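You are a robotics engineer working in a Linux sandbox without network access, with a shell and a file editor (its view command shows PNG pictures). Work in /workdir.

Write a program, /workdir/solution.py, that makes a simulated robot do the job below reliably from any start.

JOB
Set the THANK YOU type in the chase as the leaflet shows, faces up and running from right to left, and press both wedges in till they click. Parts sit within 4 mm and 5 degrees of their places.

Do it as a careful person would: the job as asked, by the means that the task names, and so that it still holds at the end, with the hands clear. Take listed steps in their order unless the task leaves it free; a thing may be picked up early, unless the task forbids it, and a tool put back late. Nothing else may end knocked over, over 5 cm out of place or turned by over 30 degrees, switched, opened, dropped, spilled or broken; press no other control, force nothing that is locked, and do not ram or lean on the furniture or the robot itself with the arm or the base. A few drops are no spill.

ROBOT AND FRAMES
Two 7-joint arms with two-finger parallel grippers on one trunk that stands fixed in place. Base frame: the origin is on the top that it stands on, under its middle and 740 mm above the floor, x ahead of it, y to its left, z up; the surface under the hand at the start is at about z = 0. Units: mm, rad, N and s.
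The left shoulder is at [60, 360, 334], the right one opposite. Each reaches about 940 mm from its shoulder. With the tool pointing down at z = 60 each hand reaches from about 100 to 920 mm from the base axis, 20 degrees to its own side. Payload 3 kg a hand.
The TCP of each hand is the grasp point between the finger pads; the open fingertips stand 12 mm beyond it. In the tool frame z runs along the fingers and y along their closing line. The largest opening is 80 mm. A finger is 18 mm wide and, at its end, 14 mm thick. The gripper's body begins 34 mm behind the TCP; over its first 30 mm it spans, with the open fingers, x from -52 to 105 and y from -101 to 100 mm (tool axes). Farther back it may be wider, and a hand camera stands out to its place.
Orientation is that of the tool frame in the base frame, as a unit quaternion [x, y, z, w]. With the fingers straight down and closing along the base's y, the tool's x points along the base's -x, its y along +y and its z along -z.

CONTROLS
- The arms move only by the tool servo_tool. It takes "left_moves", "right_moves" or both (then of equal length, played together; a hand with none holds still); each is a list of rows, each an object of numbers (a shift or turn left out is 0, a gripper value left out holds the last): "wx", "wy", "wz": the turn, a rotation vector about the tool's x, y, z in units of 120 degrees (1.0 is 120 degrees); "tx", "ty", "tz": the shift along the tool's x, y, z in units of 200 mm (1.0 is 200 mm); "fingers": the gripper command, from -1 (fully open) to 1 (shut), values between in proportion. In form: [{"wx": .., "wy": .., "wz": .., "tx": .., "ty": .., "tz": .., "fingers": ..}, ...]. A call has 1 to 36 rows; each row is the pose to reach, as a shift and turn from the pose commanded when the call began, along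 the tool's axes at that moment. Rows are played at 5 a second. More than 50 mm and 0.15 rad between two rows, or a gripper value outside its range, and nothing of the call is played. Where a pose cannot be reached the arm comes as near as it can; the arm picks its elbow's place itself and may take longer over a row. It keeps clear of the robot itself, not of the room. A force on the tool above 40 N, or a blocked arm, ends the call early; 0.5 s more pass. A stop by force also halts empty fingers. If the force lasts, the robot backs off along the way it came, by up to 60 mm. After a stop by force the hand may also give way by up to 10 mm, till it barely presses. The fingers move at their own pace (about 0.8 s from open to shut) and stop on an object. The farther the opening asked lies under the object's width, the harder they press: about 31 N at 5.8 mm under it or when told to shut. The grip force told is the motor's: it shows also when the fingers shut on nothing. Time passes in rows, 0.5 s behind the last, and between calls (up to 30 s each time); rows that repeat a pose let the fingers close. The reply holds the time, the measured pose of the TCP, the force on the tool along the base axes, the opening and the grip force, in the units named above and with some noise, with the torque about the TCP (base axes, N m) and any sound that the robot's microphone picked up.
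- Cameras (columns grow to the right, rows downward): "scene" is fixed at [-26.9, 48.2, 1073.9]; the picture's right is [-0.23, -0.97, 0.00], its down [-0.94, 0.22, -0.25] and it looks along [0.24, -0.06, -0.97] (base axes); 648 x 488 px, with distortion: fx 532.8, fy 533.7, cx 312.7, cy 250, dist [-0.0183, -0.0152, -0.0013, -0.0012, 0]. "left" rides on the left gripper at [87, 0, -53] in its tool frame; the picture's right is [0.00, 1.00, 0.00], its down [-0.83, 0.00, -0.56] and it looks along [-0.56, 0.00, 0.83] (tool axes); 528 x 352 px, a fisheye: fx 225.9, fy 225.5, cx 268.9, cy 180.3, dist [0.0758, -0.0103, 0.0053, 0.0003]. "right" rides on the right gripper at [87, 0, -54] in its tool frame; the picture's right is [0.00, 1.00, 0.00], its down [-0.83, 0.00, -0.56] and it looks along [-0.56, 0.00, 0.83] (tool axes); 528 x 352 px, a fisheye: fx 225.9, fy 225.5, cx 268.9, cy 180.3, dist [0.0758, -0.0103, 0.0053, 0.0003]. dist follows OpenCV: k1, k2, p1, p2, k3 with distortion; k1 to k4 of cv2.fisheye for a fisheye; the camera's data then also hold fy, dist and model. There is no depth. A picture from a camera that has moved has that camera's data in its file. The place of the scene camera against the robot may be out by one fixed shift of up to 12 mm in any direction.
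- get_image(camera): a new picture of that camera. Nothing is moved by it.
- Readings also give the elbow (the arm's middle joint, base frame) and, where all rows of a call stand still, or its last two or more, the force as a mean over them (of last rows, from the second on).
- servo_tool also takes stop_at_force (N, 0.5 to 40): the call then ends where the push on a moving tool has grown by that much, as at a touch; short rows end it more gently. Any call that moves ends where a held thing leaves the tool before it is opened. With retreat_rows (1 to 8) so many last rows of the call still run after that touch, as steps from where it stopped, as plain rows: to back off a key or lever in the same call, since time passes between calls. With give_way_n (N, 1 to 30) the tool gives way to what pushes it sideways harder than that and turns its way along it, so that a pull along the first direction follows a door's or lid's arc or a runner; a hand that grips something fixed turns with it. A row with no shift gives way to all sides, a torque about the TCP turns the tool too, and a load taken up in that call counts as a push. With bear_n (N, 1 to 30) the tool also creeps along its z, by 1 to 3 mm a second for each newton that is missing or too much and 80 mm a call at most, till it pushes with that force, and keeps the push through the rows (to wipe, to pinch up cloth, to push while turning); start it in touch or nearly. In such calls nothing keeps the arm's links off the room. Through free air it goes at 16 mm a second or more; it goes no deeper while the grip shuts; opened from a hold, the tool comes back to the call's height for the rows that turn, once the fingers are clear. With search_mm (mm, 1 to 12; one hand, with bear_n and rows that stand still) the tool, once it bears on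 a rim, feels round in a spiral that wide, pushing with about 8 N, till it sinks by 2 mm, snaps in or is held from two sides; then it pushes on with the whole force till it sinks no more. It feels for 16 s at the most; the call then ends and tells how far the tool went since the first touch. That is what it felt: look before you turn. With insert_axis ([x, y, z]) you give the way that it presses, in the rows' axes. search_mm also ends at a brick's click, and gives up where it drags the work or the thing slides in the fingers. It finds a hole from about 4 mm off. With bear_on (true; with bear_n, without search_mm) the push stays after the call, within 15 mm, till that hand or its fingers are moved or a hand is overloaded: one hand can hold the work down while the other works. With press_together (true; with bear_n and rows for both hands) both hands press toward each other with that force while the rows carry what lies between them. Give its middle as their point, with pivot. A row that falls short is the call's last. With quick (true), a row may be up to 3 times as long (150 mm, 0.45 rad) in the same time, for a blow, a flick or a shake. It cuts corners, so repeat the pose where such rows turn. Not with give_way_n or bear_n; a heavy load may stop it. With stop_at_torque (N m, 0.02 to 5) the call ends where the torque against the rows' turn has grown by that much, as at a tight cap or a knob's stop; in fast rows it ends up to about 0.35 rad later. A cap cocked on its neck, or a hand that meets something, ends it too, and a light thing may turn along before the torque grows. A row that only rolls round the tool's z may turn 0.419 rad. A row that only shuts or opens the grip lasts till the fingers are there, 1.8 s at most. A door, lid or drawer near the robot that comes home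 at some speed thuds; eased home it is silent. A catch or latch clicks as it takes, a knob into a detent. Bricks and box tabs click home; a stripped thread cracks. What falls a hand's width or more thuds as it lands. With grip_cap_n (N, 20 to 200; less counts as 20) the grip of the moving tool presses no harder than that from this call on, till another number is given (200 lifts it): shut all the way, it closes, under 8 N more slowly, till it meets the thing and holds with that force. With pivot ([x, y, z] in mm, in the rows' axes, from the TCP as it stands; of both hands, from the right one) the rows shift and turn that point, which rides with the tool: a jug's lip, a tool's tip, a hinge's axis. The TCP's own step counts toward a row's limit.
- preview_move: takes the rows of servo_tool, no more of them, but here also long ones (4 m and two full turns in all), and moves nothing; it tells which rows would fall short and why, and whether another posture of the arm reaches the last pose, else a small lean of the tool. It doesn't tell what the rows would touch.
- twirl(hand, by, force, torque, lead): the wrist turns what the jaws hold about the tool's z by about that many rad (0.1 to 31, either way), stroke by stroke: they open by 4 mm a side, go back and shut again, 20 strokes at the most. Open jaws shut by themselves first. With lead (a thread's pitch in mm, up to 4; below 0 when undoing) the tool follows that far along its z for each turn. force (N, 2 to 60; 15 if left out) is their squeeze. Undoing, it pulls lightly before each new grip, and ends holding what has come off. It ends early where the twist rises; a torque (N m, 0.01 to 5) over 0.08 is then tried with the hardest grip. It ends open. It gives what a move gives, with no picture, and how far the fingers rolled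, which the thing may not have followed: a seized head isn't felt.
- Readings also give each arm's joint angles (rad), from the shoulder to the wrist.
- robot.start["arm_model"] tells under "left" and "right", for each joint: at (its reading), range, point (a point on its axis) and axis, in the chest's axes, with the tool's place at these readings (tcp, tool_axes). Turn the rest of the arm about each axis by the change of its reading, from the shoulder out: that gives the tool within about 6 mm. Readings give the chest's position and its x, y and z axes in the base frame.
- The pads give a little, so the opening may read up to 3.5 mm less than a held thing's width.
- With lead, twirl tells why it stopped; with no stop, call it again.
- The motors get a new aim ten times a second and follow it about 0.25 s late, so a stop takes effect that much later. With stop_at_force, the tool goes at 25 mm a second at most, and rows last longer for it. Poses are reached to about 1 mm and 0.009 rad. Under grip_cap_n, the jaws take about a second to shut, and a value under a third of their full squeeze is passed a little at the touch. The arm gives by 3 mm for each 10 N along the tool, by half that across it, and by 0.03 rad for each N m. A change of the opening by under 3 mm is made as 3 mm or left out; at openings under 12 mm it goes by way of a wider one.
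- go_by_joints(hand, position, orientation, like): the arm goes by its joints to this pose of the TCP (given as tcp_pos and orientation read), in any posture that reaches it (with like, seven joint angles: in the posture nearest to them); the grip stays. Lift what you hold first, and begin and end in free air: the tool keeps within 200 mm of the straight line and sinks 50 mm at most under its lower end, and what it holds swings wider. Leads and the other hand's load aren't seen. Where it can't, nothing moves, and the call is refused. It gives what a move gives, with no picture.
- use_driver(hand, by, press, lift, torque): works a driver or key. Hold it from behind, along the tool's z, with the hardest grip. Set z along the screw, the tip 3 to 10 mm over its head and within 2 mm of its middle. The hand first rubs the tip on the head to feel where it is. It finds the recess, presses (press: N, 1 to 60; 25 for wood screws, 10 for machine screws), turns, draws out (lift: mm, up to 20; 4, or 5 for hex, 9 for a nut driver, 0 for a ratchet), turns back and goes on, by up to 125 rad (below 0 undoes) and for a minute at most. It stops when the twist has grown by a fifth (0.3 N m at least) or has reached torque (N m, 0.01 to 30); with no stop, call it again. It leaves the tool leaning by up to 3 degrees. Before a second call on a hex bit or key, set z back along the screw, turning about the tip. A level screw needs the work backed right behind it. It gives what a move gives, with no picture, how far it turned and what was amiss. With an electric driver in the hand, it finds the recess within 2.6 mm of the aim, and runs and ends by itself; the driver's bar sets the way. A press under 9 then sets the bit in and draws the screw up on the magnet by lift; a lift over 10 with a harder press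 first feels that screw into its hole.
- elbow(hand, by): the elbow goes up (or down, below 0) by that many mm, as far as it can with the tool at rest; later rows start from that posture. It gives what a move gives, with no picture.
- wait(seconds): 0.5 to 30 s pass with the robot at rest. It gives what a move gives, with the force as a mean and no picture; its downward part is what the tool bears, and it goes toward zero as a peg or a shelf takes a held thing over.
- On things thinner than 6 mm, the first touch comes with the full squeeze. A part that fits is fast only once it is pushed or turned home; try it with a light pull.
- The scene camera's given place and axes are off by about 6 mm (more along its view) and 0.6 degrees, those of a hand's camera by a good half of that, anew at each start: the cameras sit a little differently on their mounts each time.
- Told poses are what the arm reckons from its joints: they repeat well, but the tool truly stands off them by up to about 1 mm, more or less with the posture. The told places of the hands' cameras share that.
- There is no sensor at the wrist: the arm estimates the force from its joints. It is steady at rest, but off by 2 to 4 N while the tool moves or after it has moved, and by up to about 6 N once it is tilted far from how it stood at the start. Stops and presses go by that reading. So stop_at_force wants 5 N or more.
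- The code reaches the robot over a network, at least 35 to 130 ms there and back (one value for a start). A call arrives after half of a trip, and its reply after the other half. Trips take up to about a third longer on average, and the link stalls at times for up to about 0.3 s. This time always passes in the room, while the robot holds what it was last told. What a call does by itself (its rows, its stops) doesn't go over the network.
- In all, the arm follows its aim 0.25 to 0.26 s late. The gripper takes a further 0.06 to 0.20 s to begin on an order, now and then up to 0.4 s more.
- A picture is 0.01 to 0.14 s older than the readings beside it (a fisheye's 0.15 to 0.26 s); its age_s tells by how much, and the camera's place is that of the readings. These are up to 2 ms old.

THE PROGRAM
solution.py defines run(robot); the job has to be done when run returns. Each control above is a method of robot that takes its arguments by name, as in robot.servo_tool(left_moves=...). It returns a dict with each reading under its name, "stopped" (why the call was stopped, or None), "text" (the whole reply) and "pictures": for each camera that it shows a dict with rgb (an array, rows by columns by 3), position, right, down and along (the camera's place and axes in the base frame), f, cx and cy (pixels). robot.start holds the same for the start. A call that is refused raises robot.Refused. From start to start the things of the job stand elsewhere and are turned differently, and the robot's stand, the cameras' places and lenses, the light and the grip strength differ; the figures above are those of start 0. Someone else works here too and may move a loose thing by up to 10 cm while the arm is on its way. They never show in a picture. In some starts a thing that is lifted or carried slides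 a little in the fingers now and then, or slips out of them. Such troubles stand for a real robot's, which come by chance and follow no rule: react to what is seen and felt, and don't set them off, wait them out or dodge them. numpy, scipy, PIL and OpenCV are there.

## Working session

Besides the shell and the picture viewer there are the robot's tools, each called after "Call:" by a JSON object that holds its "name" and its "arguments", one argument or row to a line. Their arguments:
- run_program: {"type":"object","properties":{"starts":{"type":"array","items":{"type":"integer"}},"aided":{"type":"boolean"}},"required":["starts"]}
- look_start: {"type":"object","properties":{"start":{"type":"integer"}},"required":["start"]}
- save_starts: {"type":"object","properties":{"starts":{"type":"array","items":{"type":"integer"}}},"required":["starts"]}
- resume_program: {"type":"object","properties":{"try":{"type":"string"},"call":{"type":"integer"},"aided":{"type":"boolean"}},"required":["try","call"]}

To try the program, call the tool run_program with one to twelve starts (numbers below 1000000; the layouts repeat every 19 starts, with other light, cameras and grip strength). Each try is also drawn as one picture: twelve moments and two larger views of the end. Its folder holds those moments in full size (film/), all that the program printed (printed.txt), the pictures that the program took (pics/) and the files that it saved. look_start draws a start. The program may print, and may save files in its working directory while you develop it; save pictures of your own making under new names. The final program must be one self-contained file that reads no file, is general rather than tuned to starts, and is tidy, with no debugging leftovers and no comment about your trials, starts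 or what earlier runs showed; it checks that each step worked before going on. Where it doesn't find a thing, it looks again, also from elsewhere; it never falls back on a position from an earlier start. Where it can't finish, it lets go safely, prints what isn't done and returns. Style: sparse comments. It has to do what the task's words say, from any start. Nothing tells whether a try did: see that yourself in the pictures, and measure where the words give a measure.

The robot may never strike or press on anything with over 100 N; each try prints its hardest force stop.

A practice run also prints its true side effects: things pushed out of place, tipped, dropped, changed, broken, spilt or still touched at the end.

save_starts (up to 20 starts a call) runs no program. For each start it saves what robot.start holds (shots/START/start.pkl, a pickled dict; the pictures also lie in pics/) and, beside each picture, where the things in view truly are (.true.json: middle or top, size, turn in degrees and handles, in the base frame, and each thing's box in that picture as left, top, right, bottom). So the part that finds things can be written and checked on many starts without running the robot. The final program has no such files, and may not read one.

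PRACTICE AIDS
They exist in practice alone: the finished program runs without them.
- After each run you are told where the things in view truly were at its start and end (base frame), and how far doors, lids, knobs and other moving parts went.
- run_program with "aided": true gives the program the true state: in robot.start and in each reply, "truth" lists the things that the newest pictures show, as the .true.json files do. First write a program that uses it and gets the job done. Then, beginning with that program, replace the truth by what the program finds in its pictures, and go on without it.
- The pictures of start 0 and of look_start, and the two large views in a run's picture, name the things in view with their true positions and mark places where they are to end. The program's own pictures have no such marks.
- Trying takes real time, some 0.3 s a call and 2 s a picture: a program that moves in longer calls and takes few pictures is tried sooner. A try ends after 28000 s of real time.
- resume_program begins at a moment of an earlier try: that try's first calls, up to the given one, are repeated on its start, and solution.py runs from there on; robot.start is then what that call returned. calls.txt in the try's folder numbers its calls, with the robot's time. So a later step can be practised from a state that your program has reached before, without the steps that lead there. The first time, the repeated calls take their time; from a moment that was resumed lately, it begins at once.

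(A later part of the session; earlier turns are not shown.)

```bash
cd /workdir; cut -c1-190 runs/015_start0/trace.txt | sed -n 9,50p; echo; cut -c1-190 runs/015_start2/trace.txt | sed -n 20,75p
```

```text
[29]       confirm [-0.1  0.2  0.   0.9  0.2  0.3] 0.77 0.64
[31]     seen H [289.7 108.4  20.2] yaw -91 tilt 0 0.73 0.63 rival 0.35 2 | true letter h block [-0.3  0.4  0.2] yaw -92 tilt 0
[31]     H set 1.0 
[32]       pre-grasp [ 0.  -0.1 -0.1] 0.70 0.57
[33]       in hand [ 0.   0.2 -0.5  0.  -0.8 -0. ] 0.94 0.36
[33]       chase [ 0.4 -0.5 -0.3  0. ] 0.61
[33]       seat [0.  0.5 0. ] None [-0.9  2.1 -0.2]
[34]       chase [ 0.  -0.1 -0.2 -0. ] 0.56
[34]       confirm [-0.3  0.4  0.4 -1.2  0.4 -0. ] 0.75 0.69
[36]     seen O [465.  344.4  15.9] yaw 160 tilt 163 0.79 0.42 rival 0.98 2 | true letter a block [-3.   1.4 -2.1] yaw -20 tilt 17
[37]     seen U [465.9 344.   16.5] yaw 159 tilt 162 0.64 0.53 rival 1.00 3 | true letter a block [-2.1  1.  -1.5] yaw -20 tilt 17
[38]     seen N [467.8 343.6  16.4] yaw -20 tilt 162 0.69 0.65 rival 1.00 4 | true letter a block [-0.2  0.6 -1.6] yaw -20 tilt 17
[38]     N set 14.0 move
[39]       pre-grasp [ 0.1  0.  -0.1] 0.85 0.75
[40]       in hand [ 0.3  0.1 -2.8  0.1 -5.3 -0. ] 0.98 0.77
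[40]       put down [-1.4  1.2  3.9] stopped in row 20 (right hand): the force on the tool changed by as much as was asked; the commanded pose now lies on the row's line, as far along as the
[42]     seen N [443.5 170.2  20.2] yaw -91 tilt 0 0.73 0.63 rival 0.79 2 | true letter n block [0.5 0.2 0.2] yaw -92 tilt 0
[44]     seen A [ 276.1 -227.6   20.2] yaw 48 tilt 90 0.83 0.66 rival 0.60 2 | true letter a block [0.1 0.4 0.2] yaw 49 tilt 90
[44]     A set 14.0 move
[45]       pre-grasp [-0.5 -0.4  1.2] 0.64 0.33
[45] Setback: the A is not where it was
[52]     seen A [ 276.1 -227.4   19.9] yaw 48 tilt 90 0.83 0.69 rival 0.51 2 | true letter a block [ 0.1  0.6 -0.1] yaw 49 tilt 90
[52]     A set 14.0 move
[53]       pre-grasp [-0.7 -0.9  0.9] 0.65 0.36
[53] Setback: the A is not where it was
[55]     seen A [ 276.1 -227.3   20.1] yaw 47 tilt 90 0.84 0.68 rival 0.69 2 | true letter a block [0.1 0.7 0.1] yaw 49 tilt 90
[55]     A set 14.0 move
[56]       pre-grasp [-0.7 -0.6  1.2] 0.62 0.31
[56] Setback: the A is not where it was
[63]     seen A [ 277.8 -228.7   19.8] yaw -130 tilt 90 0.36 0.57 rival 0.83 2 | true letter a block [ 1.8 -0.7 -0.2] yaw 49 tilt 90
[63]     A set 14.0 move
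[64]       pre-grasp [-0.7 -0.3 -1. ] -0.09 0.34
[64] Setback: the A is not where it was
[66]     seen K [ 275.1 -227.1   19.3] yaw -131 tilt 93 0.99 0.73 rival 1.00 2 | true letter a block [-0.9  0.9 -0.7] yaw 49 tilt 90
[67]     seen A [ 275.9 -227.3   19.8] yaw 47 tilt 90 0.79 0.46 rival 0.55 3 | true letter a block [-0.1  0.7 -0.2] yaw 49 tilt 90
[67]     A set 14.0 move
[68]       pre-grasp [-0.6 -0.5  2.4] 0.66 0.34
[68] Setback: the A is not where it was
[70]     seen A [ 276.2 -227.6   20.1] yaw 48 tilt 90 0.82 0.64 rival 0.63 2 | true letter a block [0.2 0.4 0.1] yaw 49 tilt 90
[70]     A set 14.0 move
[71]       pre-grasp [-1.   0.1 -1.1] 0.63 0.27
[71] Setback: the A is not where it was

[42]       pre-grasp [-0.2  0.2  0.3] 0.83 0.56
[43]       in hand [-0.1  0.2 -0.8 -0.  -1.   0. ] 0.93 0.42
[43]       chase [0.2 0.2 0.1 0. ] 0.65
[43]       seat [-0.8  0.5 -0.5] None [-0.6  3.4  0.5]
[44]       chase [-0.1  0.  -0.3  0. ] 0.65
[44]       confirm [-0.   0.2  0.3  0.5 -0.2  0.5] 0.84 0.66
[46]     seen N [432.7 187.8  20.1] yaw 76 tilt 1 0.75 0.62 rival 0.87 2 | true letter n block [-1.3  0.8  0.1] yaw 77 tilt 0
[46]     N set 0.1 
[47]       pre-grasp [ 0.3  0.1 -0.2] 0.71 0.46
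[48]       in hand [ 0.1 -0.3 -0.  -0.1  0.9  0.1] 0.94 0.32
[48]       chase [-0.1  0.2  0.2 -0. ] 0.58
[48]       seat [ 0.2 -0.1 -0.1] None [-0.2  1.1 -1.2]
[49]       chase [ 0.1 -0.2 -0.1 -0. ] 0.62
[49]       confirm [-0.   0.6  0.4  0.9  0.1  0.3] 0.76 0.70
[51]     seen K [189.6 171.7  12.1] yaw 78 tilt 3 0.75 0.56  2 | true letter k block [-0.4 -0.3  0.1] yaw 79 tilt 0
[51]     K set 0.9 
[52]       pre-grasp [-0.  -0.2 -0.2] 0.75 0.51
[52] other posture [ 1.7  0.4 -0.7  2.4  0.4  0.6  1.2] [ 1.8  0.5 -0.9  2.4  0.8  0.5  1.9]
[52] Setback: stopped (right hand): the held thing left the tool; the commanded pose is now the measured one
[66]   survey H(299,50) wedge(298,-230) heart(483,293) wedge(238,-294) flower(272,178) bar(421,-315) bar(344,-383) Y(426,275) O(416,102) U(183,267)
[68]     seen K [299.7  52.   16.3] yaw -166 tilt 104 0.93 0.54 rival 1.00 2 | true letter k block [-0.3  2.   0.3] yaw 41 tilt 171
[69]     seen K [298.9  51.   16.1] yaw 41 tilt 170 0.97 0.71 rival 1.00 3 | true letter k block [-1.1  1.   0.1] yaw 41 tilt 171
[70]     seen K [299.   50.9  16. ] yaw -138 tilt 171 0.98 0.72 rival 1.00 4 | true letter k block [-1.   0.9 -0. ] yaw 41 tilt 171
[70]     K set 14.0 move
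[71]       pre-grasp [ 0.1 -0.9 -0.1] 1.00 0.64
[72]       in hand [-0.1 -0.   0.2  0.  -0.3  0. ] 1.00 0.89
[72]       put down [0.9 0.3 0.2] stopped in row 18 (right hand): the force on the tool changed by as much as was asked; the commanded pose now lies on the row's line, as far along as the to
[74]     seen K [212.1  59.7  20.4] yaw 43 tilt 90 1.00 0.93 rival 1.00 2 | true letter k block [ 0.1 -0.3  0.4] yaw 44 tilt 90
[75]     seen K [211.4  60.1  19.7] yaw -133 tilt 92 1.00 0.67 rival 1.00 3 | true letter k block [-0.6  0.1 -0.3] yaw 44 tilt 90
[76]     seen K [211.9  59.8  20.1] yaw 44 tilt 90 0.86 0.53 rival 0.81 4 | true letter k block [-0.1 -0.2  0.1] yaw 44 tilt 90
[76]     K set 14.0 move
[76] refused right [ 0.9  0.3  0.5  2.3 -0.5  1.1 -3.5] [ 0.8  0.5  0.7  2.2 -0.8  1.3 -3.4] [187.4  65.8 129.6] [192.  80.  99.] it found no way there; nothing moved
[76] refused right [ 0.8  0.4  0.6  2.2 -0.7  1.2 -3.4] [ 0.8  0.5  0.7  2.2 -0.8  1.3 -3.4] [190.   68.7 111.8] [192.  80.  99.] it found no way there; nothing moved
[76] refused right [ 0.8  0.4  0.6  2.2 -0.7  1.2 -3.4] [ 0.9  0.5  0.6  2.2 -0.8  1.3 -3.5] [190.   68.7 111.8] [192.  80.  99.] it found no way there; nothing moved
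[76] refused right [ 0.8  0.4  0.6  2.2 -0.7  1.2 -3.4] [ 0.9  0.5  0.6  2.2 -0.8  1.2 -3.4] [190.   68.7 111.8] [191.  74. 105.] it found no way there; nothing moved
[76] Setback: no free way for the right arm
[78]     seen U [215.1  62.5  24.1] yaw -146 tilt 92 0.55 0.39  2 | true letter k block [3.1 2.5 4.1] yaw 44 tilt 90
[78]     U set 14.0 move
[79]       pre-grasp [ 0.4 -1.7 10. ] 0.82 0.15
[79] Setback: the U is not where it was
[81]     seen U [183.3 267.4  11.2] yaw -4 tilt 0 0.84 0.61 rival 0.61 2 | true letter u block [-0.7  0.4 -0.8] yaw -5 tilt 0
[83]     seen K [211.7  59.8  20. ] yaw 45 tilt 90 1.00 0.97 rival 1.00 2 | true letter k block [-0.3 -0.2  0. ] yaw 44 tilt 90
[84]     seen K [211.6  59.9  20. ] yaw 46 tilt 91 1.00 0.74 rival 1.00 3 | true letter k block [-0.4 -0.1  0. ] yaw 44 tilt 90
[85]     seen K [211.9  59.7  20.1] yaw 44 tilt 90 0.87 0.55 rival 0.68 4 | true letter k block [-0.1 -0.3  0.1] yaw 44 tilt 90
[85]     K set 14.0 move
[86]       pre-grasp [-0.8  1.   0.3] 1.00 0.78
[87]       in hand [ 0.4  0.2  0.3  0.   2.2 -0. ] 0.99 0.63
[87]       put down [ 0.3 -0.2  0.1] None
[89]     seen K [ 179.1 -165.2   20.3] yaw 90 tilt 90 0.89 0.67 rival 0.95 2 | true letter k block [-0.9  1.8  0.3] yaw -90 tilt 90
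[90]     seen K [ 179.4 -165.2   20.2] yaw -90 tilt 91 0.72 0.43 rival 0.54 3 | true letter k block [-0.6  1.8  0.2] yaw -90 tilt 90
[90]     K set 14.0 move
[91]       pre-grasp [-1.  -0.4  1.3] 0.67 0.26
[91] Setback: the K is not where it was
[93]     seen K [ 177.7 -164.8   20.2] yaw 91 tilt 90 0.50 0.53 rival 0.98 2 | true letter k block [-2.3  2.2  0.2] yaw -90 tilt 90
[99]     seen K [ 179.4 -165.2   20.1] yaw 90 tilt 91 0.90 0.70 rival 0.94 2 | true letter k block [-0.6  1.8  0.1] yaw -90 tilt 90
[100]     seen K [ 179.2 -165.    20.3] yaw -94 tilt 94 0.75 0.39 rival 0.68 3 | true letter k block [-0.8  2.   0.3] yaw -90 tilt 90
```

```bash
cd /workdir; wc -l dev/p*.py; cat dev/p0_head.py dev/p1_arm.py
```

```text
   81 dev/p0_head.py
  226 dev/p1_arm.py
  126 dev/p2_shapes.py
  385 dev/p3_vision.py
  612 dev/p4_job.py
   30 dev/p9_debug.py
 1460 total
"""Sets the THANK YOU type in the chase and locks it with the two wedges."""
import time
from functools import cached_property
from itertools import product

import cv2
import numpy as np
from scipy import fft, ndimage
from scipy.spatial import ConvexHull
from scipy.spatial.transform import Rotation

X, Y, Z = np.eye(3)


class Setback(Exception):
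    """A step did not work; it may be tried again."""


# ---------------------------------------------------------------- geometry

def turn(axis, degrees):
    return Rotation.from_rotvec(np.radians(degrees) * np.asarray(axis, float)).as_matrix()


def unit(v):
    return v / np.maximum(np.linalg.norm(v, axis=-1, keepdims=True), 1e-9)


def angle_between(a, b):
    return np.degrees(np.arccos(np.clip(unit(a) @ unit(b), -1, 1)))


class Pose:
    def __init__(self, p=(0, 0, 0), R=np.eye(3)):
        self.p, self.R = np.array(p, float), np.array(R, float)

    def __matmul__(self, other):
        return Pose(self(other.p), self.R @ other.R)

    def __call__(self, points):
        return np.asarray(points, float) @ self.R.T + self.p

    def __add__(self, shift):
        return Pose(self.p + shift, self.R)

    def inv(self):
        return Pose(-self.p @ self.R, self.R.T)

    def nudged(self, d):
        """Shifted by d[:3] (mm) and turned about its own origin by d[3:] (degrees), in outer axes."""
        return Pose(self.p + d[:3], turn(d[3:], 1) @ self.R)

    def offset_from(self, other):
        return np.r_[self.p - other.p, Rotation.from_matrix(self.R @ other.R.T).as_rotvec(degrees=True)]


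def pointing_down(p, yaw=0, lean=0):
    """A tool pose; a positive lean raises the hand's camera."""
    return Pose(p, turn(Z, yaw) @ np.diag([-1.0, 1, -1]) @ turn(Y, lean))


def box(low, high, frame=Pose()):
    low, high = np.array(low, float), np.array(high, float)
    return frame @ Pose((low + high) / 2), np.abs(high - low) / 2


def box_gap(points, boxes):
    """The distance of each point from the nearest of the boxes, negative inside."""
    gap = np.full(points.shape[:-1], 1e3)
    for pose, half in boxes:
        d = np.abs((points - pose.p) @ pose.R) - half
        gap = np.minimum(gap, np.linalg.norm(np.maximum(d, 0), axis=-1) + np.minimum(d.max(-1), 0))
    return gap


def box_skin(a_box, spacing):
    pose, half = a_box
    ticks = [np.linspace(-h, h, int(np.ceil(2 * h / spacing)) + 1) for h in half]
    grid = np.stack(np.meshgrid(*ticks), -1).reshape(-1, 3)
    return pose(grid[(np.abs(grid) > half - 1e-6).any(1)])



# ---------------------------------------------------------------- arms

TIP = 12.0
HAND = [box((-21, -102, -110), (21, 102, -34)), box((-52, -16, -82), (-21, 16, -43)),
        box((-13, -16, -27), (13, 16, 1), Pose((87, 0, -53), turn(Y, -34))), box((21, -6, -98), (80, 6, -68)),
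        box((-44, -44, -200), (44, 44, -107))]
HAND_SKIN = np.vstack([box_skin(b, 14) for b in HAND])
HAND_HULL = np.vstack([box_skin(b, 36) for b in HAND] + [[x, y, TIP] for x in (-9, 9) for y in (-40, 0, 40)])
POST = [box((-70, -50, 0), (65, 50, 135)), box((-50, -28, 0), (15, 28, 1200))]
REALM = (680, 720, 560)
PARKED = np.array([0, -0.5, -0.6, 2.45, -0.3, 1.15, -0.4])


def finger_boxes(opening):
    h = opening / 2
    return [box((-x, s * (h + y0), z0), (x, s * (h + y1), z1)) for s in (-1, 1)
            for x, y0, y1, z0, z1 in ((9, 0, 14, -6, TIP), (10, 3, 21, -16, -6), (11, 6, 27, -34, -16))]


def finger_skin(opening):
    return np.vstack([box_skin(b, 5) for b in finger_boxes(opening)])


class Arm:
    def __init__(self, robot, side):
        self.robot, self.side = robot, side
        start = robot.start
        model = start['arm_model'][side]
        chest = Pose(start['chest position'], np.array(start['chest axes']).T)
        self.rest, self.range = np.array(model['at']), np.array(model['range'])
        self.points, self.axes = chest(model['point']), unit(np.array(model['axis']) @ chest.R.T)
        tool_axes = Rotation.from_matrix(np.array(model['tool_axes']).T).as_matrix()
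        self.rest_tool = chest @ Pose(model['tcp'], tool_axes)
        self.cross = np.array([np.cross(np.eye(3), a) for a in self.axes])
        self.shoulder = self.points[0]
        self.outward = np.sign(self.shoulder[1])
        self.mount = Pose()
        self.hull = HAND_HULL
        self.obstacles = list
        self.other = None
        self.rng = np.random.default_rng(0)
        self.read(start)
        self.aim = self.pose

    def read(self, reply):
        self.reply = reply
        self.pose = Pose(reply[self.side + '_tcp_pos'],
                         Rotation.from_quat(reply[self.side + '_orientation']).as_matrix())
        self.q = np.array(reply[self.side + '_joint angles'])
        self.opening = reply[self.side + '_gripper_width']
        self.force = np.array(reply[self.side + '_wrist_force'])

    def forward(self, q):
        """For each row of joint angles: the tool's place and axes, and each joint's point and axis."""
        q = np.atleast_2d(q) - self.rest
        sin, cos = np.sin(q)[..., None, None], np.cos(q)[..., None, None]
        R, t = np.tile(np.eye(3), (len(q), 1, 1)), np.zeros((len(q), 3))
        points, axes = [], []
        for j, K in enumerate(self.cross):
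            points.append(R @ self.points[j] + t)
            axes.append(R @ self.axes[j])
            R = R @ (np.eye(3) + sin[:, j] * K + (1 - cos[:, j]) * (K @ K))
            t = points[-1] - R @ self.points[j]
        return R @ self.rest_tool.p + t, R @ self.rest_tool.R, np.stack(points, 1), np.stack(axes, 1)

    def tool(self, q):
        p, R, _, _ = self.forward(q)
        return Pose(p[0], R[0])

    def inverse(self, pose, q, rounds=25):
        for _ in range(rounds):
            p, R, points, axes = self.forward(q)
            error = np.hstack([(pose.p - p) / 300, Rotation.from_matrix(pose.R @ R.transpose(0, 2, 1)).as_rotvec()])
            J = np.concatenate([np.cross(axes, p[:, None] - points) / 300, axes], 2)
            step = (J @ np.linalg.solve(J.transpose(0, 2, 1) @ J + 5e-4 * np.eye(6), error[..., None]))[..., 0]
            step /= np.maximum(1, np.abs(step).max(1) / 0.5)[:, None]
            q = np.clip(q + step, self.range[:, 0] + 0.04, self.range[:, 1] - 0.04)
        return q, np.linalg.norm(error, axis=1) < 2e-3

    def links(self, q):
        """Balls that cover the arm from the shoulder to the wrist: their middles and radii."""
        p, R, P, A = self.forward(q)
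        forearm = A[:, 4] * np.sign(np.sum(A[:, 4] * (P[:, 4] - P[:, 3]), 1))[:, None]
        balls = [(P[:, 1] + s * A[:, 1], 58) for s in (-70, 70)]
        balls += [(P[:, 1] + s * (P[:, 2] - P[:, 1]), 58) for s in (0.3, 0.55, 0.8)]
        balls += [(P[:, 3] + s * A[:, 3], 60) for s in (-55, 55)]
        balls += [(P[:, 4] - s * forearm, 58) for s in (300, 230, 160, 90)]
        balls += [(P[:, 4] + s * A[:, 5], 52) for s in (-70, 0, 70)]
        balls += [(p - 215 * R[:, :, 2], 55)]
        return np.stack([b[0] for b in balls], 1), np.array([b[1] for b in balls])

    def column_gap(self, points, foot, shaft):
        height = points[..., 2]
        radius = np.interp(height, [125, 165], [foot, shaft]) - np.maximum(height - self.shoulder[2], 0)
        return np.linalg.norm(points[..., :2] - self.shoulder[:2], axis=-1) - radius

    def room(self, q, other_q):
        """The least gap of arm and hand to the surroundings, to the other arm and to the arm's own upper part."""
        p, R, _, _ = self.forward(q)
        balls, radii = self.links(q)
        hand = self.hull @ R.transpose(0, 2, 1) + p[:, None]
        points, sizes = np.concatenate([balls[:, 2:], hand], 1), np.r_[radii[2:], np.zeros(len(self.hull))]
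        far, far_radii = self.other.links(other_q)
        far, far_radii = np.vstack([far[0], self.other.tool(other_q)(-50 * Z)]), np.r_[far_radii, 115]
        fore = slice(9, None)
        return np.min([
            (balls[..., 2] - radii).min(1) - 45,
            (box_gap(points, self.obstacles()) - sizes).min(1),
            (self.other.column_gap(points, 110, 66) - sizes).min(1),
            (np.linalg.norm(points[:, :, None] - far, axis=-1) - sizes[:, None] - far_radii).min((1, 2)) - 20,
            (np.linalg.norm(points[:, fore, None] - balls[:, None, :5], axis=-1) - sizes[fore, None]).min((1, 2)) - 58,
            (self.column_gap(points[:, fore], 86, 62) - sizes[fore]).min(1)], 0)

    def postures(self, poses):
        """Joint angles for the first pose from which the others follow smoothly, best first, and their costs."""
        low, high = self.range.T
        bearing = np.arctan2(*(poses[0].p - self.shoulder)[1::-1]) * self.axes[0, 2]
        usual = np.array([[bearing - q3, 0.2, q3, 2.4, q5, 0.4, q7] for q3, q5, q7 in
                          product((-1.3, -0.6, 0, 0.6, 1.3), (-1, 0, 1), (-2.8, -0.8, 1.2))])
        seeds = np.vstack([self.q, usual, self.q + self.rng.normal(0, 0.4, (10, 7))])
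        q, ok = self.inverse(poses[0], np.clip(seeds, low, high))
        track = [q[ok & (np.abs(q[:, 4]) < 1.7)]]
        for pose in poses[1:]:
            if not len(track[0]):
                break
            q, ok = self.inverse(pose, track[-1], 8)
            ok &= np.abs(q - track[-1]).max(1) < 0.9
            track = [t[ok] for t in track + [q]]
        q = track[0]
        if not len(q):
            return q, np.zeros(0)
        margin = np.min([np.minimum(t - low, high - t).min(1) for t in track], 0)
        room = np.min([self.room(t, PARKED) for t in (track[0], track[-1])], 0)
        cost = (25 * np.maximum(0.3 - margin, 0) ** 2 + 0.05 * np.maximum(20 - room, 0) + 0.4 * np.abs(q[:, 2])
                + 0.6 * np.abs(q[:, 4]) + np.maximum(0.3 - q[:, 5], 0))
        order = [i for i in np.argsort(cost + 0.15 * np.abs(q - self.q).sum(1)) if room[i] > 2]
        return q[order], cost[order]

    def effort(self, *poses):
        return min(self.postures(poses)[1], default=np.inf)

    def way_is_free(self, route):
        path = np.vstack([np.linspace(a, b, int(np.abs(b - a).max() / 0.08) + 3)
                          for a, b in zip([self.q, *route], route)])
        p, R, _, _ = self.forward(path)
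        low = (self.hull @ R.transpose(0, 2, 1) + p[:, None])[..., 2].min(1)
        if low.min() < min(100, low[0] - 4, low[-1] - 4) or R[:, 2, 2].max() > 0 or (np.abs(p) > REALM).any():
            return False
        room = self.room(path, self.other.q)
        return room.min() > min(20, room[0] - 3, room[-1] - 3)

    def raised(self, q, height):
        up, ok = self.inverse(self.tool(q) + height * Z, q[None], 12)
        return up[0] if ok[0] else q

    def routes(self, goal):
        yield [goal]
        for height in (50, 130):
            yield [self.raised((self.q + goal) / 2, height), goal]
            yield [self.raised(self.q, height), self.raised(goal, height), goal]
        for _ in range(40):
            via = (self.q + goal) / 2 + self.rng.normal(0, [0.3, 0.3, 0.3, 0.4, 0.5, 0.4, 0.3])
            via = np.clip(via, self.range[:, 0] + 0.15, self.range[:, 1] - 0.15)
            yield [via, goal]
            yield [self.raised(self.q, 70), via, self.raised(goal, 70), goal]

    def swing(self, q, pose):
        self.read(self.robot.go_by_joints(hand=self.side, position=pose.p.tolist(), like=q.tolist(),
                                          orientation=Rotation.from_matrix(pose.R).as_quat().tolist()))
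        self.aim = self.pose if self.reply['stopped'] else pose
        if np.abs(self.q - q).max() > 0.25: print('other posture', self.q.round(2), q.round(2))  # DEBUG
        if self.reply['stopped']:
            raise Setback(self.reply['stopped'])

    def travel(self, pose, goals):
        refusals = 0
        for goal in goals:
            for route in filter(self.way_is_free, self.routes(goal)):
                try:
                    for q in route:
                        self.swing(q, pose if q is route[-1] else self.tool(q))
                    return
                except self.robot.Refused as refusal:
                    print('refused', self.side, self.q.round(2), q.round(2), self.pose.p, self.tool(q).p.round(), str(refusal)[-40:])  # DEBUG
                    refusals += 1
                    if refusals % 2 == 0:
                        break
            if refusals >= 4:
                break
        raise Setback('no free way for the %s arm' % self.side)

    def park(self):
        if np.abs(self.q - PARKED).max() > 0.3:
            self.travel(self.tool(PARKED), [PARKED] * 2)

    def go(self, pose, then=()):
        """Travels through free air to a pose, in a posture that also suits the poses that follow."""
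        self.other.park()
        self.travel(pose, self.postures([pose, *then])[0][:5])

    def rows(self, poses, step=40, hold=0):
        rows, last = [], self.aim
        for pose, length in zip(poses, np.broadcast_to(step, len(poses))):
            d = pose.offset_from(last)
            count = int(max(np.linalg.norm(d[:3]) / length, np.linalg.norm(d[3:]) / 7) + 1)
            for i in range(1, count + 1):
                rel = self.aim.inv() @ last.nudged(d * i / count)
                values = np.r_[rel.p / 200, Rotation.from_matrix(rel.R).as_rotvec(degrees=True) / 120]
                rows.append(dict(zip(('tx', 'ty', 'tz', 'wx', 'wy', 'wz'), values.tolist())))
            last = pose
        return rows + rows[-1:] * hold

    def move(self, *poses, step=40, hold=0, opening=None, **options):
        """Straight moves through the poses; returns whether they ran to their end."""
        rows = self.rows(poses, step, hold)
        if opening is not None:
            rows = [dict(row, fingers=float(np.clip(1 - opening / 40, -1, 1))) for row in rows]
        self.read(self.robot.servo_tool(**{self.side + '_moves': rows}, **options))
        stopped = self.reply['stopped'] or any('out of reach' in key for key in self.reply)
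        self.aim = self.pose if stopped else poses[-1]
        return not stopped

    def grip(self, opening):
        self.move(self.aim, opening=opening)
```

```bash
cd /workdir; cat dev/p2_shapes.py | cut -c1-220
```

```text
# ---------------------------------------------------------------- shapes

WOOD, PALE, RED, ROSE, LEAF, INK, BRASS, DARK, LIGHT, MAT = range(10)
FLOOR, RIM, INNER, OUTER = 7.0, 19.0, (67.0, 78.5), (81.0, 92.5)
GUIDES, GUIDE_WIDTH, GUIDE_LENGTH = (-61.6, -22.2, 22.2, 61.6), 8, 12


class Shape:
    """A model in the axes that it has in the chase: outline points for fitting, coloured spots for scoring."""

    def __init__(self, name, size, symmetries=(), plain=False):
        self.name, self.size, self.plain = name, np.array(size, float), plain
        self.symmetries = [np.eye(3)] + [turn(axis, 180) for axis in symmetries]
        self.boxes = [box(-self.size / 2, self.size / 2)]
        self.edges, self.spots = np.zeros((0, 13)), np.zeros((0, 8))

    def outline(self, corners, normal, beyond, colour, spacing):
        """The sides of a face, anticlockwise about its normal; each counts where the face beyond it is unseen."""
        for a, b, other in zip(corners, np.roll(corners, -1, 0), np.broadcast_to(beyond, corners.shape)):
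            count = round(np.linalg.norm(b - a) / spacing)
            rows = [np.r_[a + (b - a) * (i + 0.5) / count, unit(b - a), normal, other, colour] for i in range(count)]
            self.edges = np.vstack([self.edges, *rows])

    def paint(self, corners, normal, colour, spacing):
        """Spreads spots over a convex face."""
        u = unit(corners[1] - corners[0])
        axes = np.array([u, np.cross(normal, u)])
        flat = (corners - corners[0]) @ axes.T
        low, span = flat.min(0), np.ptp(flat, axis=0)
        counts = np.maximum(np.round(span / spacing), 1)
        grid = low + (np.array(list(product(*map(np.arange, counts)))) + 0.5) * span / counts
        grid = grid[[cv2.pointPolygonTest(np.float32(flat), tuple(g), False) > 0 for g in grid]]
        tail = np.tile(np.r_[normal, np.prod(span / counts), colour], (len(grid), 1))
        self.spots = np.vstack([self.spots, np.hstack([corners[0] + grid @ axes, tail])])

    def prism(self, profile, y0, y1, colour, spacing):
        """A convex body whose (x, z) profile runs anticlockwise as seen from -y."""
        near, far = (np.array([(x, y, z) for x, z in profile], float) for y in (y0, y1))
        normals = np.cross(Y, unit(np.roll(near, -1, 0) - near))
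        faces = [(near, -Y, normals), (far[::-1], Y, np.roll(normals[::-1], -1, 0))]
        for i, normal in enumerate(normals):
            j = (i + 1) % len(near)
            faces.append((np.array([near[i], far[i], far[j], near[j]]), normal, [normals[i - 1], Y, normals[j], -Y]))
        for corners, normal, beyond in faces:
            self.outline(corners, normal, beyond, colour, spacing)
            self.paint(corners, normal, colour, spacing)
        return self


def rectangle(x0, x1, z0, z1):
    return [(x0, z0), (x1, z0), (x1, z1), (x0, z1)]


def level(points, z):
    return np.array([(x, y, z) for x, y in points], float)


def ring(text, mirrored=False):
    points = np.array([pair.split(',') for pair in text.split()], np.float32)
    return np.vstack([points, points[::-1] * np.float32([1, -1])]) if mirrored else points


def type_block(name, width, colour, rings, symmetries=()):
    """Its glyph is given by rings of x,y points: anticlockwise round the face, clockwise round a hole."""
    shape = Shape(name, (40, width, 23), symmetries)
    shape.prism(rectangle(-19.75, 19.75, -11.3, 9.3), 0.25 - width / 2, width / 2 - 0.25, WOOD, 3)
    shape.spots = shape.spots[shape.spots[:, 5] < 0.5]
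    shape.paint(level(rectangle(-20, 20, -width / 2, width / 2), 9.5), Z, WOOD, 1.5)
    for points in rings:
        shape.outline(level(points, 11.5), Z, -Z, colour, 1.6)
    for spot in shape.spots:
        if spot[5] > 0.5 and sum(cv2.pointPolygonTest(points, tuple(spot[:2]), False) > 0 for points in rings) % 2:
            spot[[2, 7]] = 11.5, colour
    return shape


def chase_shape():
    """Its origin lies on the table under its middle."""
    (a, b), (A, B) = INNER, OUTER
    shape = Shape('chase', (2 * A, 2 * B, RIM)).prism(rectangle(-A, A, 0, RIM - 0.5), -B, B, DARK, 5)
    shape.edges = shape.edges[shape.edges[:, 2] > RIM - 1]
    shape.spots = shape.spots[shape.spots[:, 5] > 0.5]
    shape.spots[(np.abs(shape.spots[:, :2]) < INNER).all(1), 6:] = 8, LIGHT
    shape.outline(level(rectangle(-a, a, -b, b)[::-1], RIM - 0.5), Z, [-Y, -X, Y, X], DARK, 5)
    shape.boxes = [box((-A, -B, 0), (A, B, FLOOR))]
    for s in (-1, 1):
        shape.boxes += [box((s * a, -B, 0), (s * A, B, RIM)), box((-A, s * b, 0), (A, s * B, RIM))]
    for y in GUIDES:
        low, high = (-a, y - GUIDE_WIDTH / 2, FLOOR), (GUIDE_LENGTH - a, y + GUIDE_WIDTH / 2, RIM)
        shape.boxes.append(box(low, high))
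        shape.prism(rectangle(low[0], high[0], FLOOR, RIM), low[1], high[1], BRASS, 4)
    return shape


BAR = Shape('bar', (18, 155, 15), (X, Y, Z), True).prism(rectangle(-8.8, 8.8, -7.3, 7.3), -77.3, 77.3, PALE, 4)
WEDGE = Shape('wedge', (16, 30, 34), (Z,), True).prism(
    [(-6, -17), (6, -17), (8, -8), (8, 15.5), (6.5, 17), (-6.5, 17), (-8, 15.5), (-8, -8)], -15, 15, RED, 2)
CHASE = chase_shape()
PETAL = level(ring('12,-4.7 15,-3.1 16.3,-1 16.3,1 15,3.1 12,4.7 8.4,4.9'), 0)
FAR_ROW = [
    type_block('K', 32, INK, [ring(
        '17.5,14.5 10.3,14.5 10.3,12.6 3.8,6.7 -10.3,12.9 -10.3,14.5 -17.5,14.5 -17.5,4.7 -4,-1.2 -5,-2.4 -10.3,-2.4 '
        '-10.3,-0.8 -17.5,-0.8 -17.5,-14.5 -10.3,-14.5 -10.3,-12.6 10.3,-12.6 10.3,-14.5 17.5,-14.5'),
        ring('10.3,2.2 10.3,-2.4 5,-2.4')]),
    type_block('N', 30, INK, [ring(
        '17.5,13.6 10.3,13.6 10.3,12.1 -17.5,12.1 -17.5,3.6 2,-5.2 -10.3,-5.2 -10.3,-3.7 -17.5,-3.7 -17.5,-13.6 '
        '-10.3,-13.6 -10.3,-12.1 10.3,-12.1 10.3,-13.6 17.5,-13.6 17.5,-2.5 0,5.2 10.3,5.2 10.3,3.7 17.5,3.7')]),
    type_block('A', 31, INK, [ring('17.5,6.7 -10.3,12.4 -10.3,14.1 -17.5,14.1', True),
                              ring('-6.8,1.3 -6.8,-3 -10.3,-3.6 -10.3,1.9'), ring('7,-0.8 -1.5,-2.2 -1.5,0.6')]),
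    type_block('H', 34, INK, [ring('17.5,15.5 10.3,15.5 10.3,13.3 -10.3,13.3 -10.3,15.5 -17.5,15.5', True),
                              ring('10.3,-2.7 3.1,-2.7', True), ring('-3.1,-2.7 -10.3,-2.7', True)], [Z]),
    type_block('T', 28, INK, [ring('17.5,12.5 6.7,12.5 6.7,4.8 -10.3,4.8 -10.3,7.1 -17.5,7.1', True)])]
NEAR_ROW = [
    type_block('flower', 35, LEAF, [np.float32(np.vstack([PETAL @ turn(Z, -60 * i) for i in range(6)])[:, :2]),
                                    ring('3,-1.2 1.2,-3 -1.2,-3 -3,-1.2', True)], [Z]),
    type_block('U', 27, INK, [ring('17.5,12 10.5,12 10.5,10.3 -7.5,10.3 -12,9.3 -15.4,6.8 -17.3,3', True),
                              ring('10,-1.8 -9.4,-1.8', True)]),
    type_block('O', 26, INK, [ring('17.4,3 15.6,6.6 11.8,9.4 5,11.2 -5,11.2 -11.8,9.4 -15.6,6.6 -17.4,3', True),
                              ring('9.2,-2.2 -9.2,-2.2', True)], [Z]),
    type_block('Y', 29, INK, [ring('17.5,13 10.3,13 10.3,11.6 -5.5,4.9 -10.3,4.9 -10.3,6.7 -17.5,6.7', True),
                              ring('11,3.5 11,-0.6 3.8,1.4')]),
    type_block('heart', 38, ROSE, [ring('9.7,0 13.5,2 15.7,5 16.2,8.3 14.9,12.3 11.5,15.4 7,16.5 2.5,15.5 -2,12 '
                                        '-9.5,4.5 -16,0', True)])]
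BLOCKS = FAR_ROW + NEAR_ROW
```

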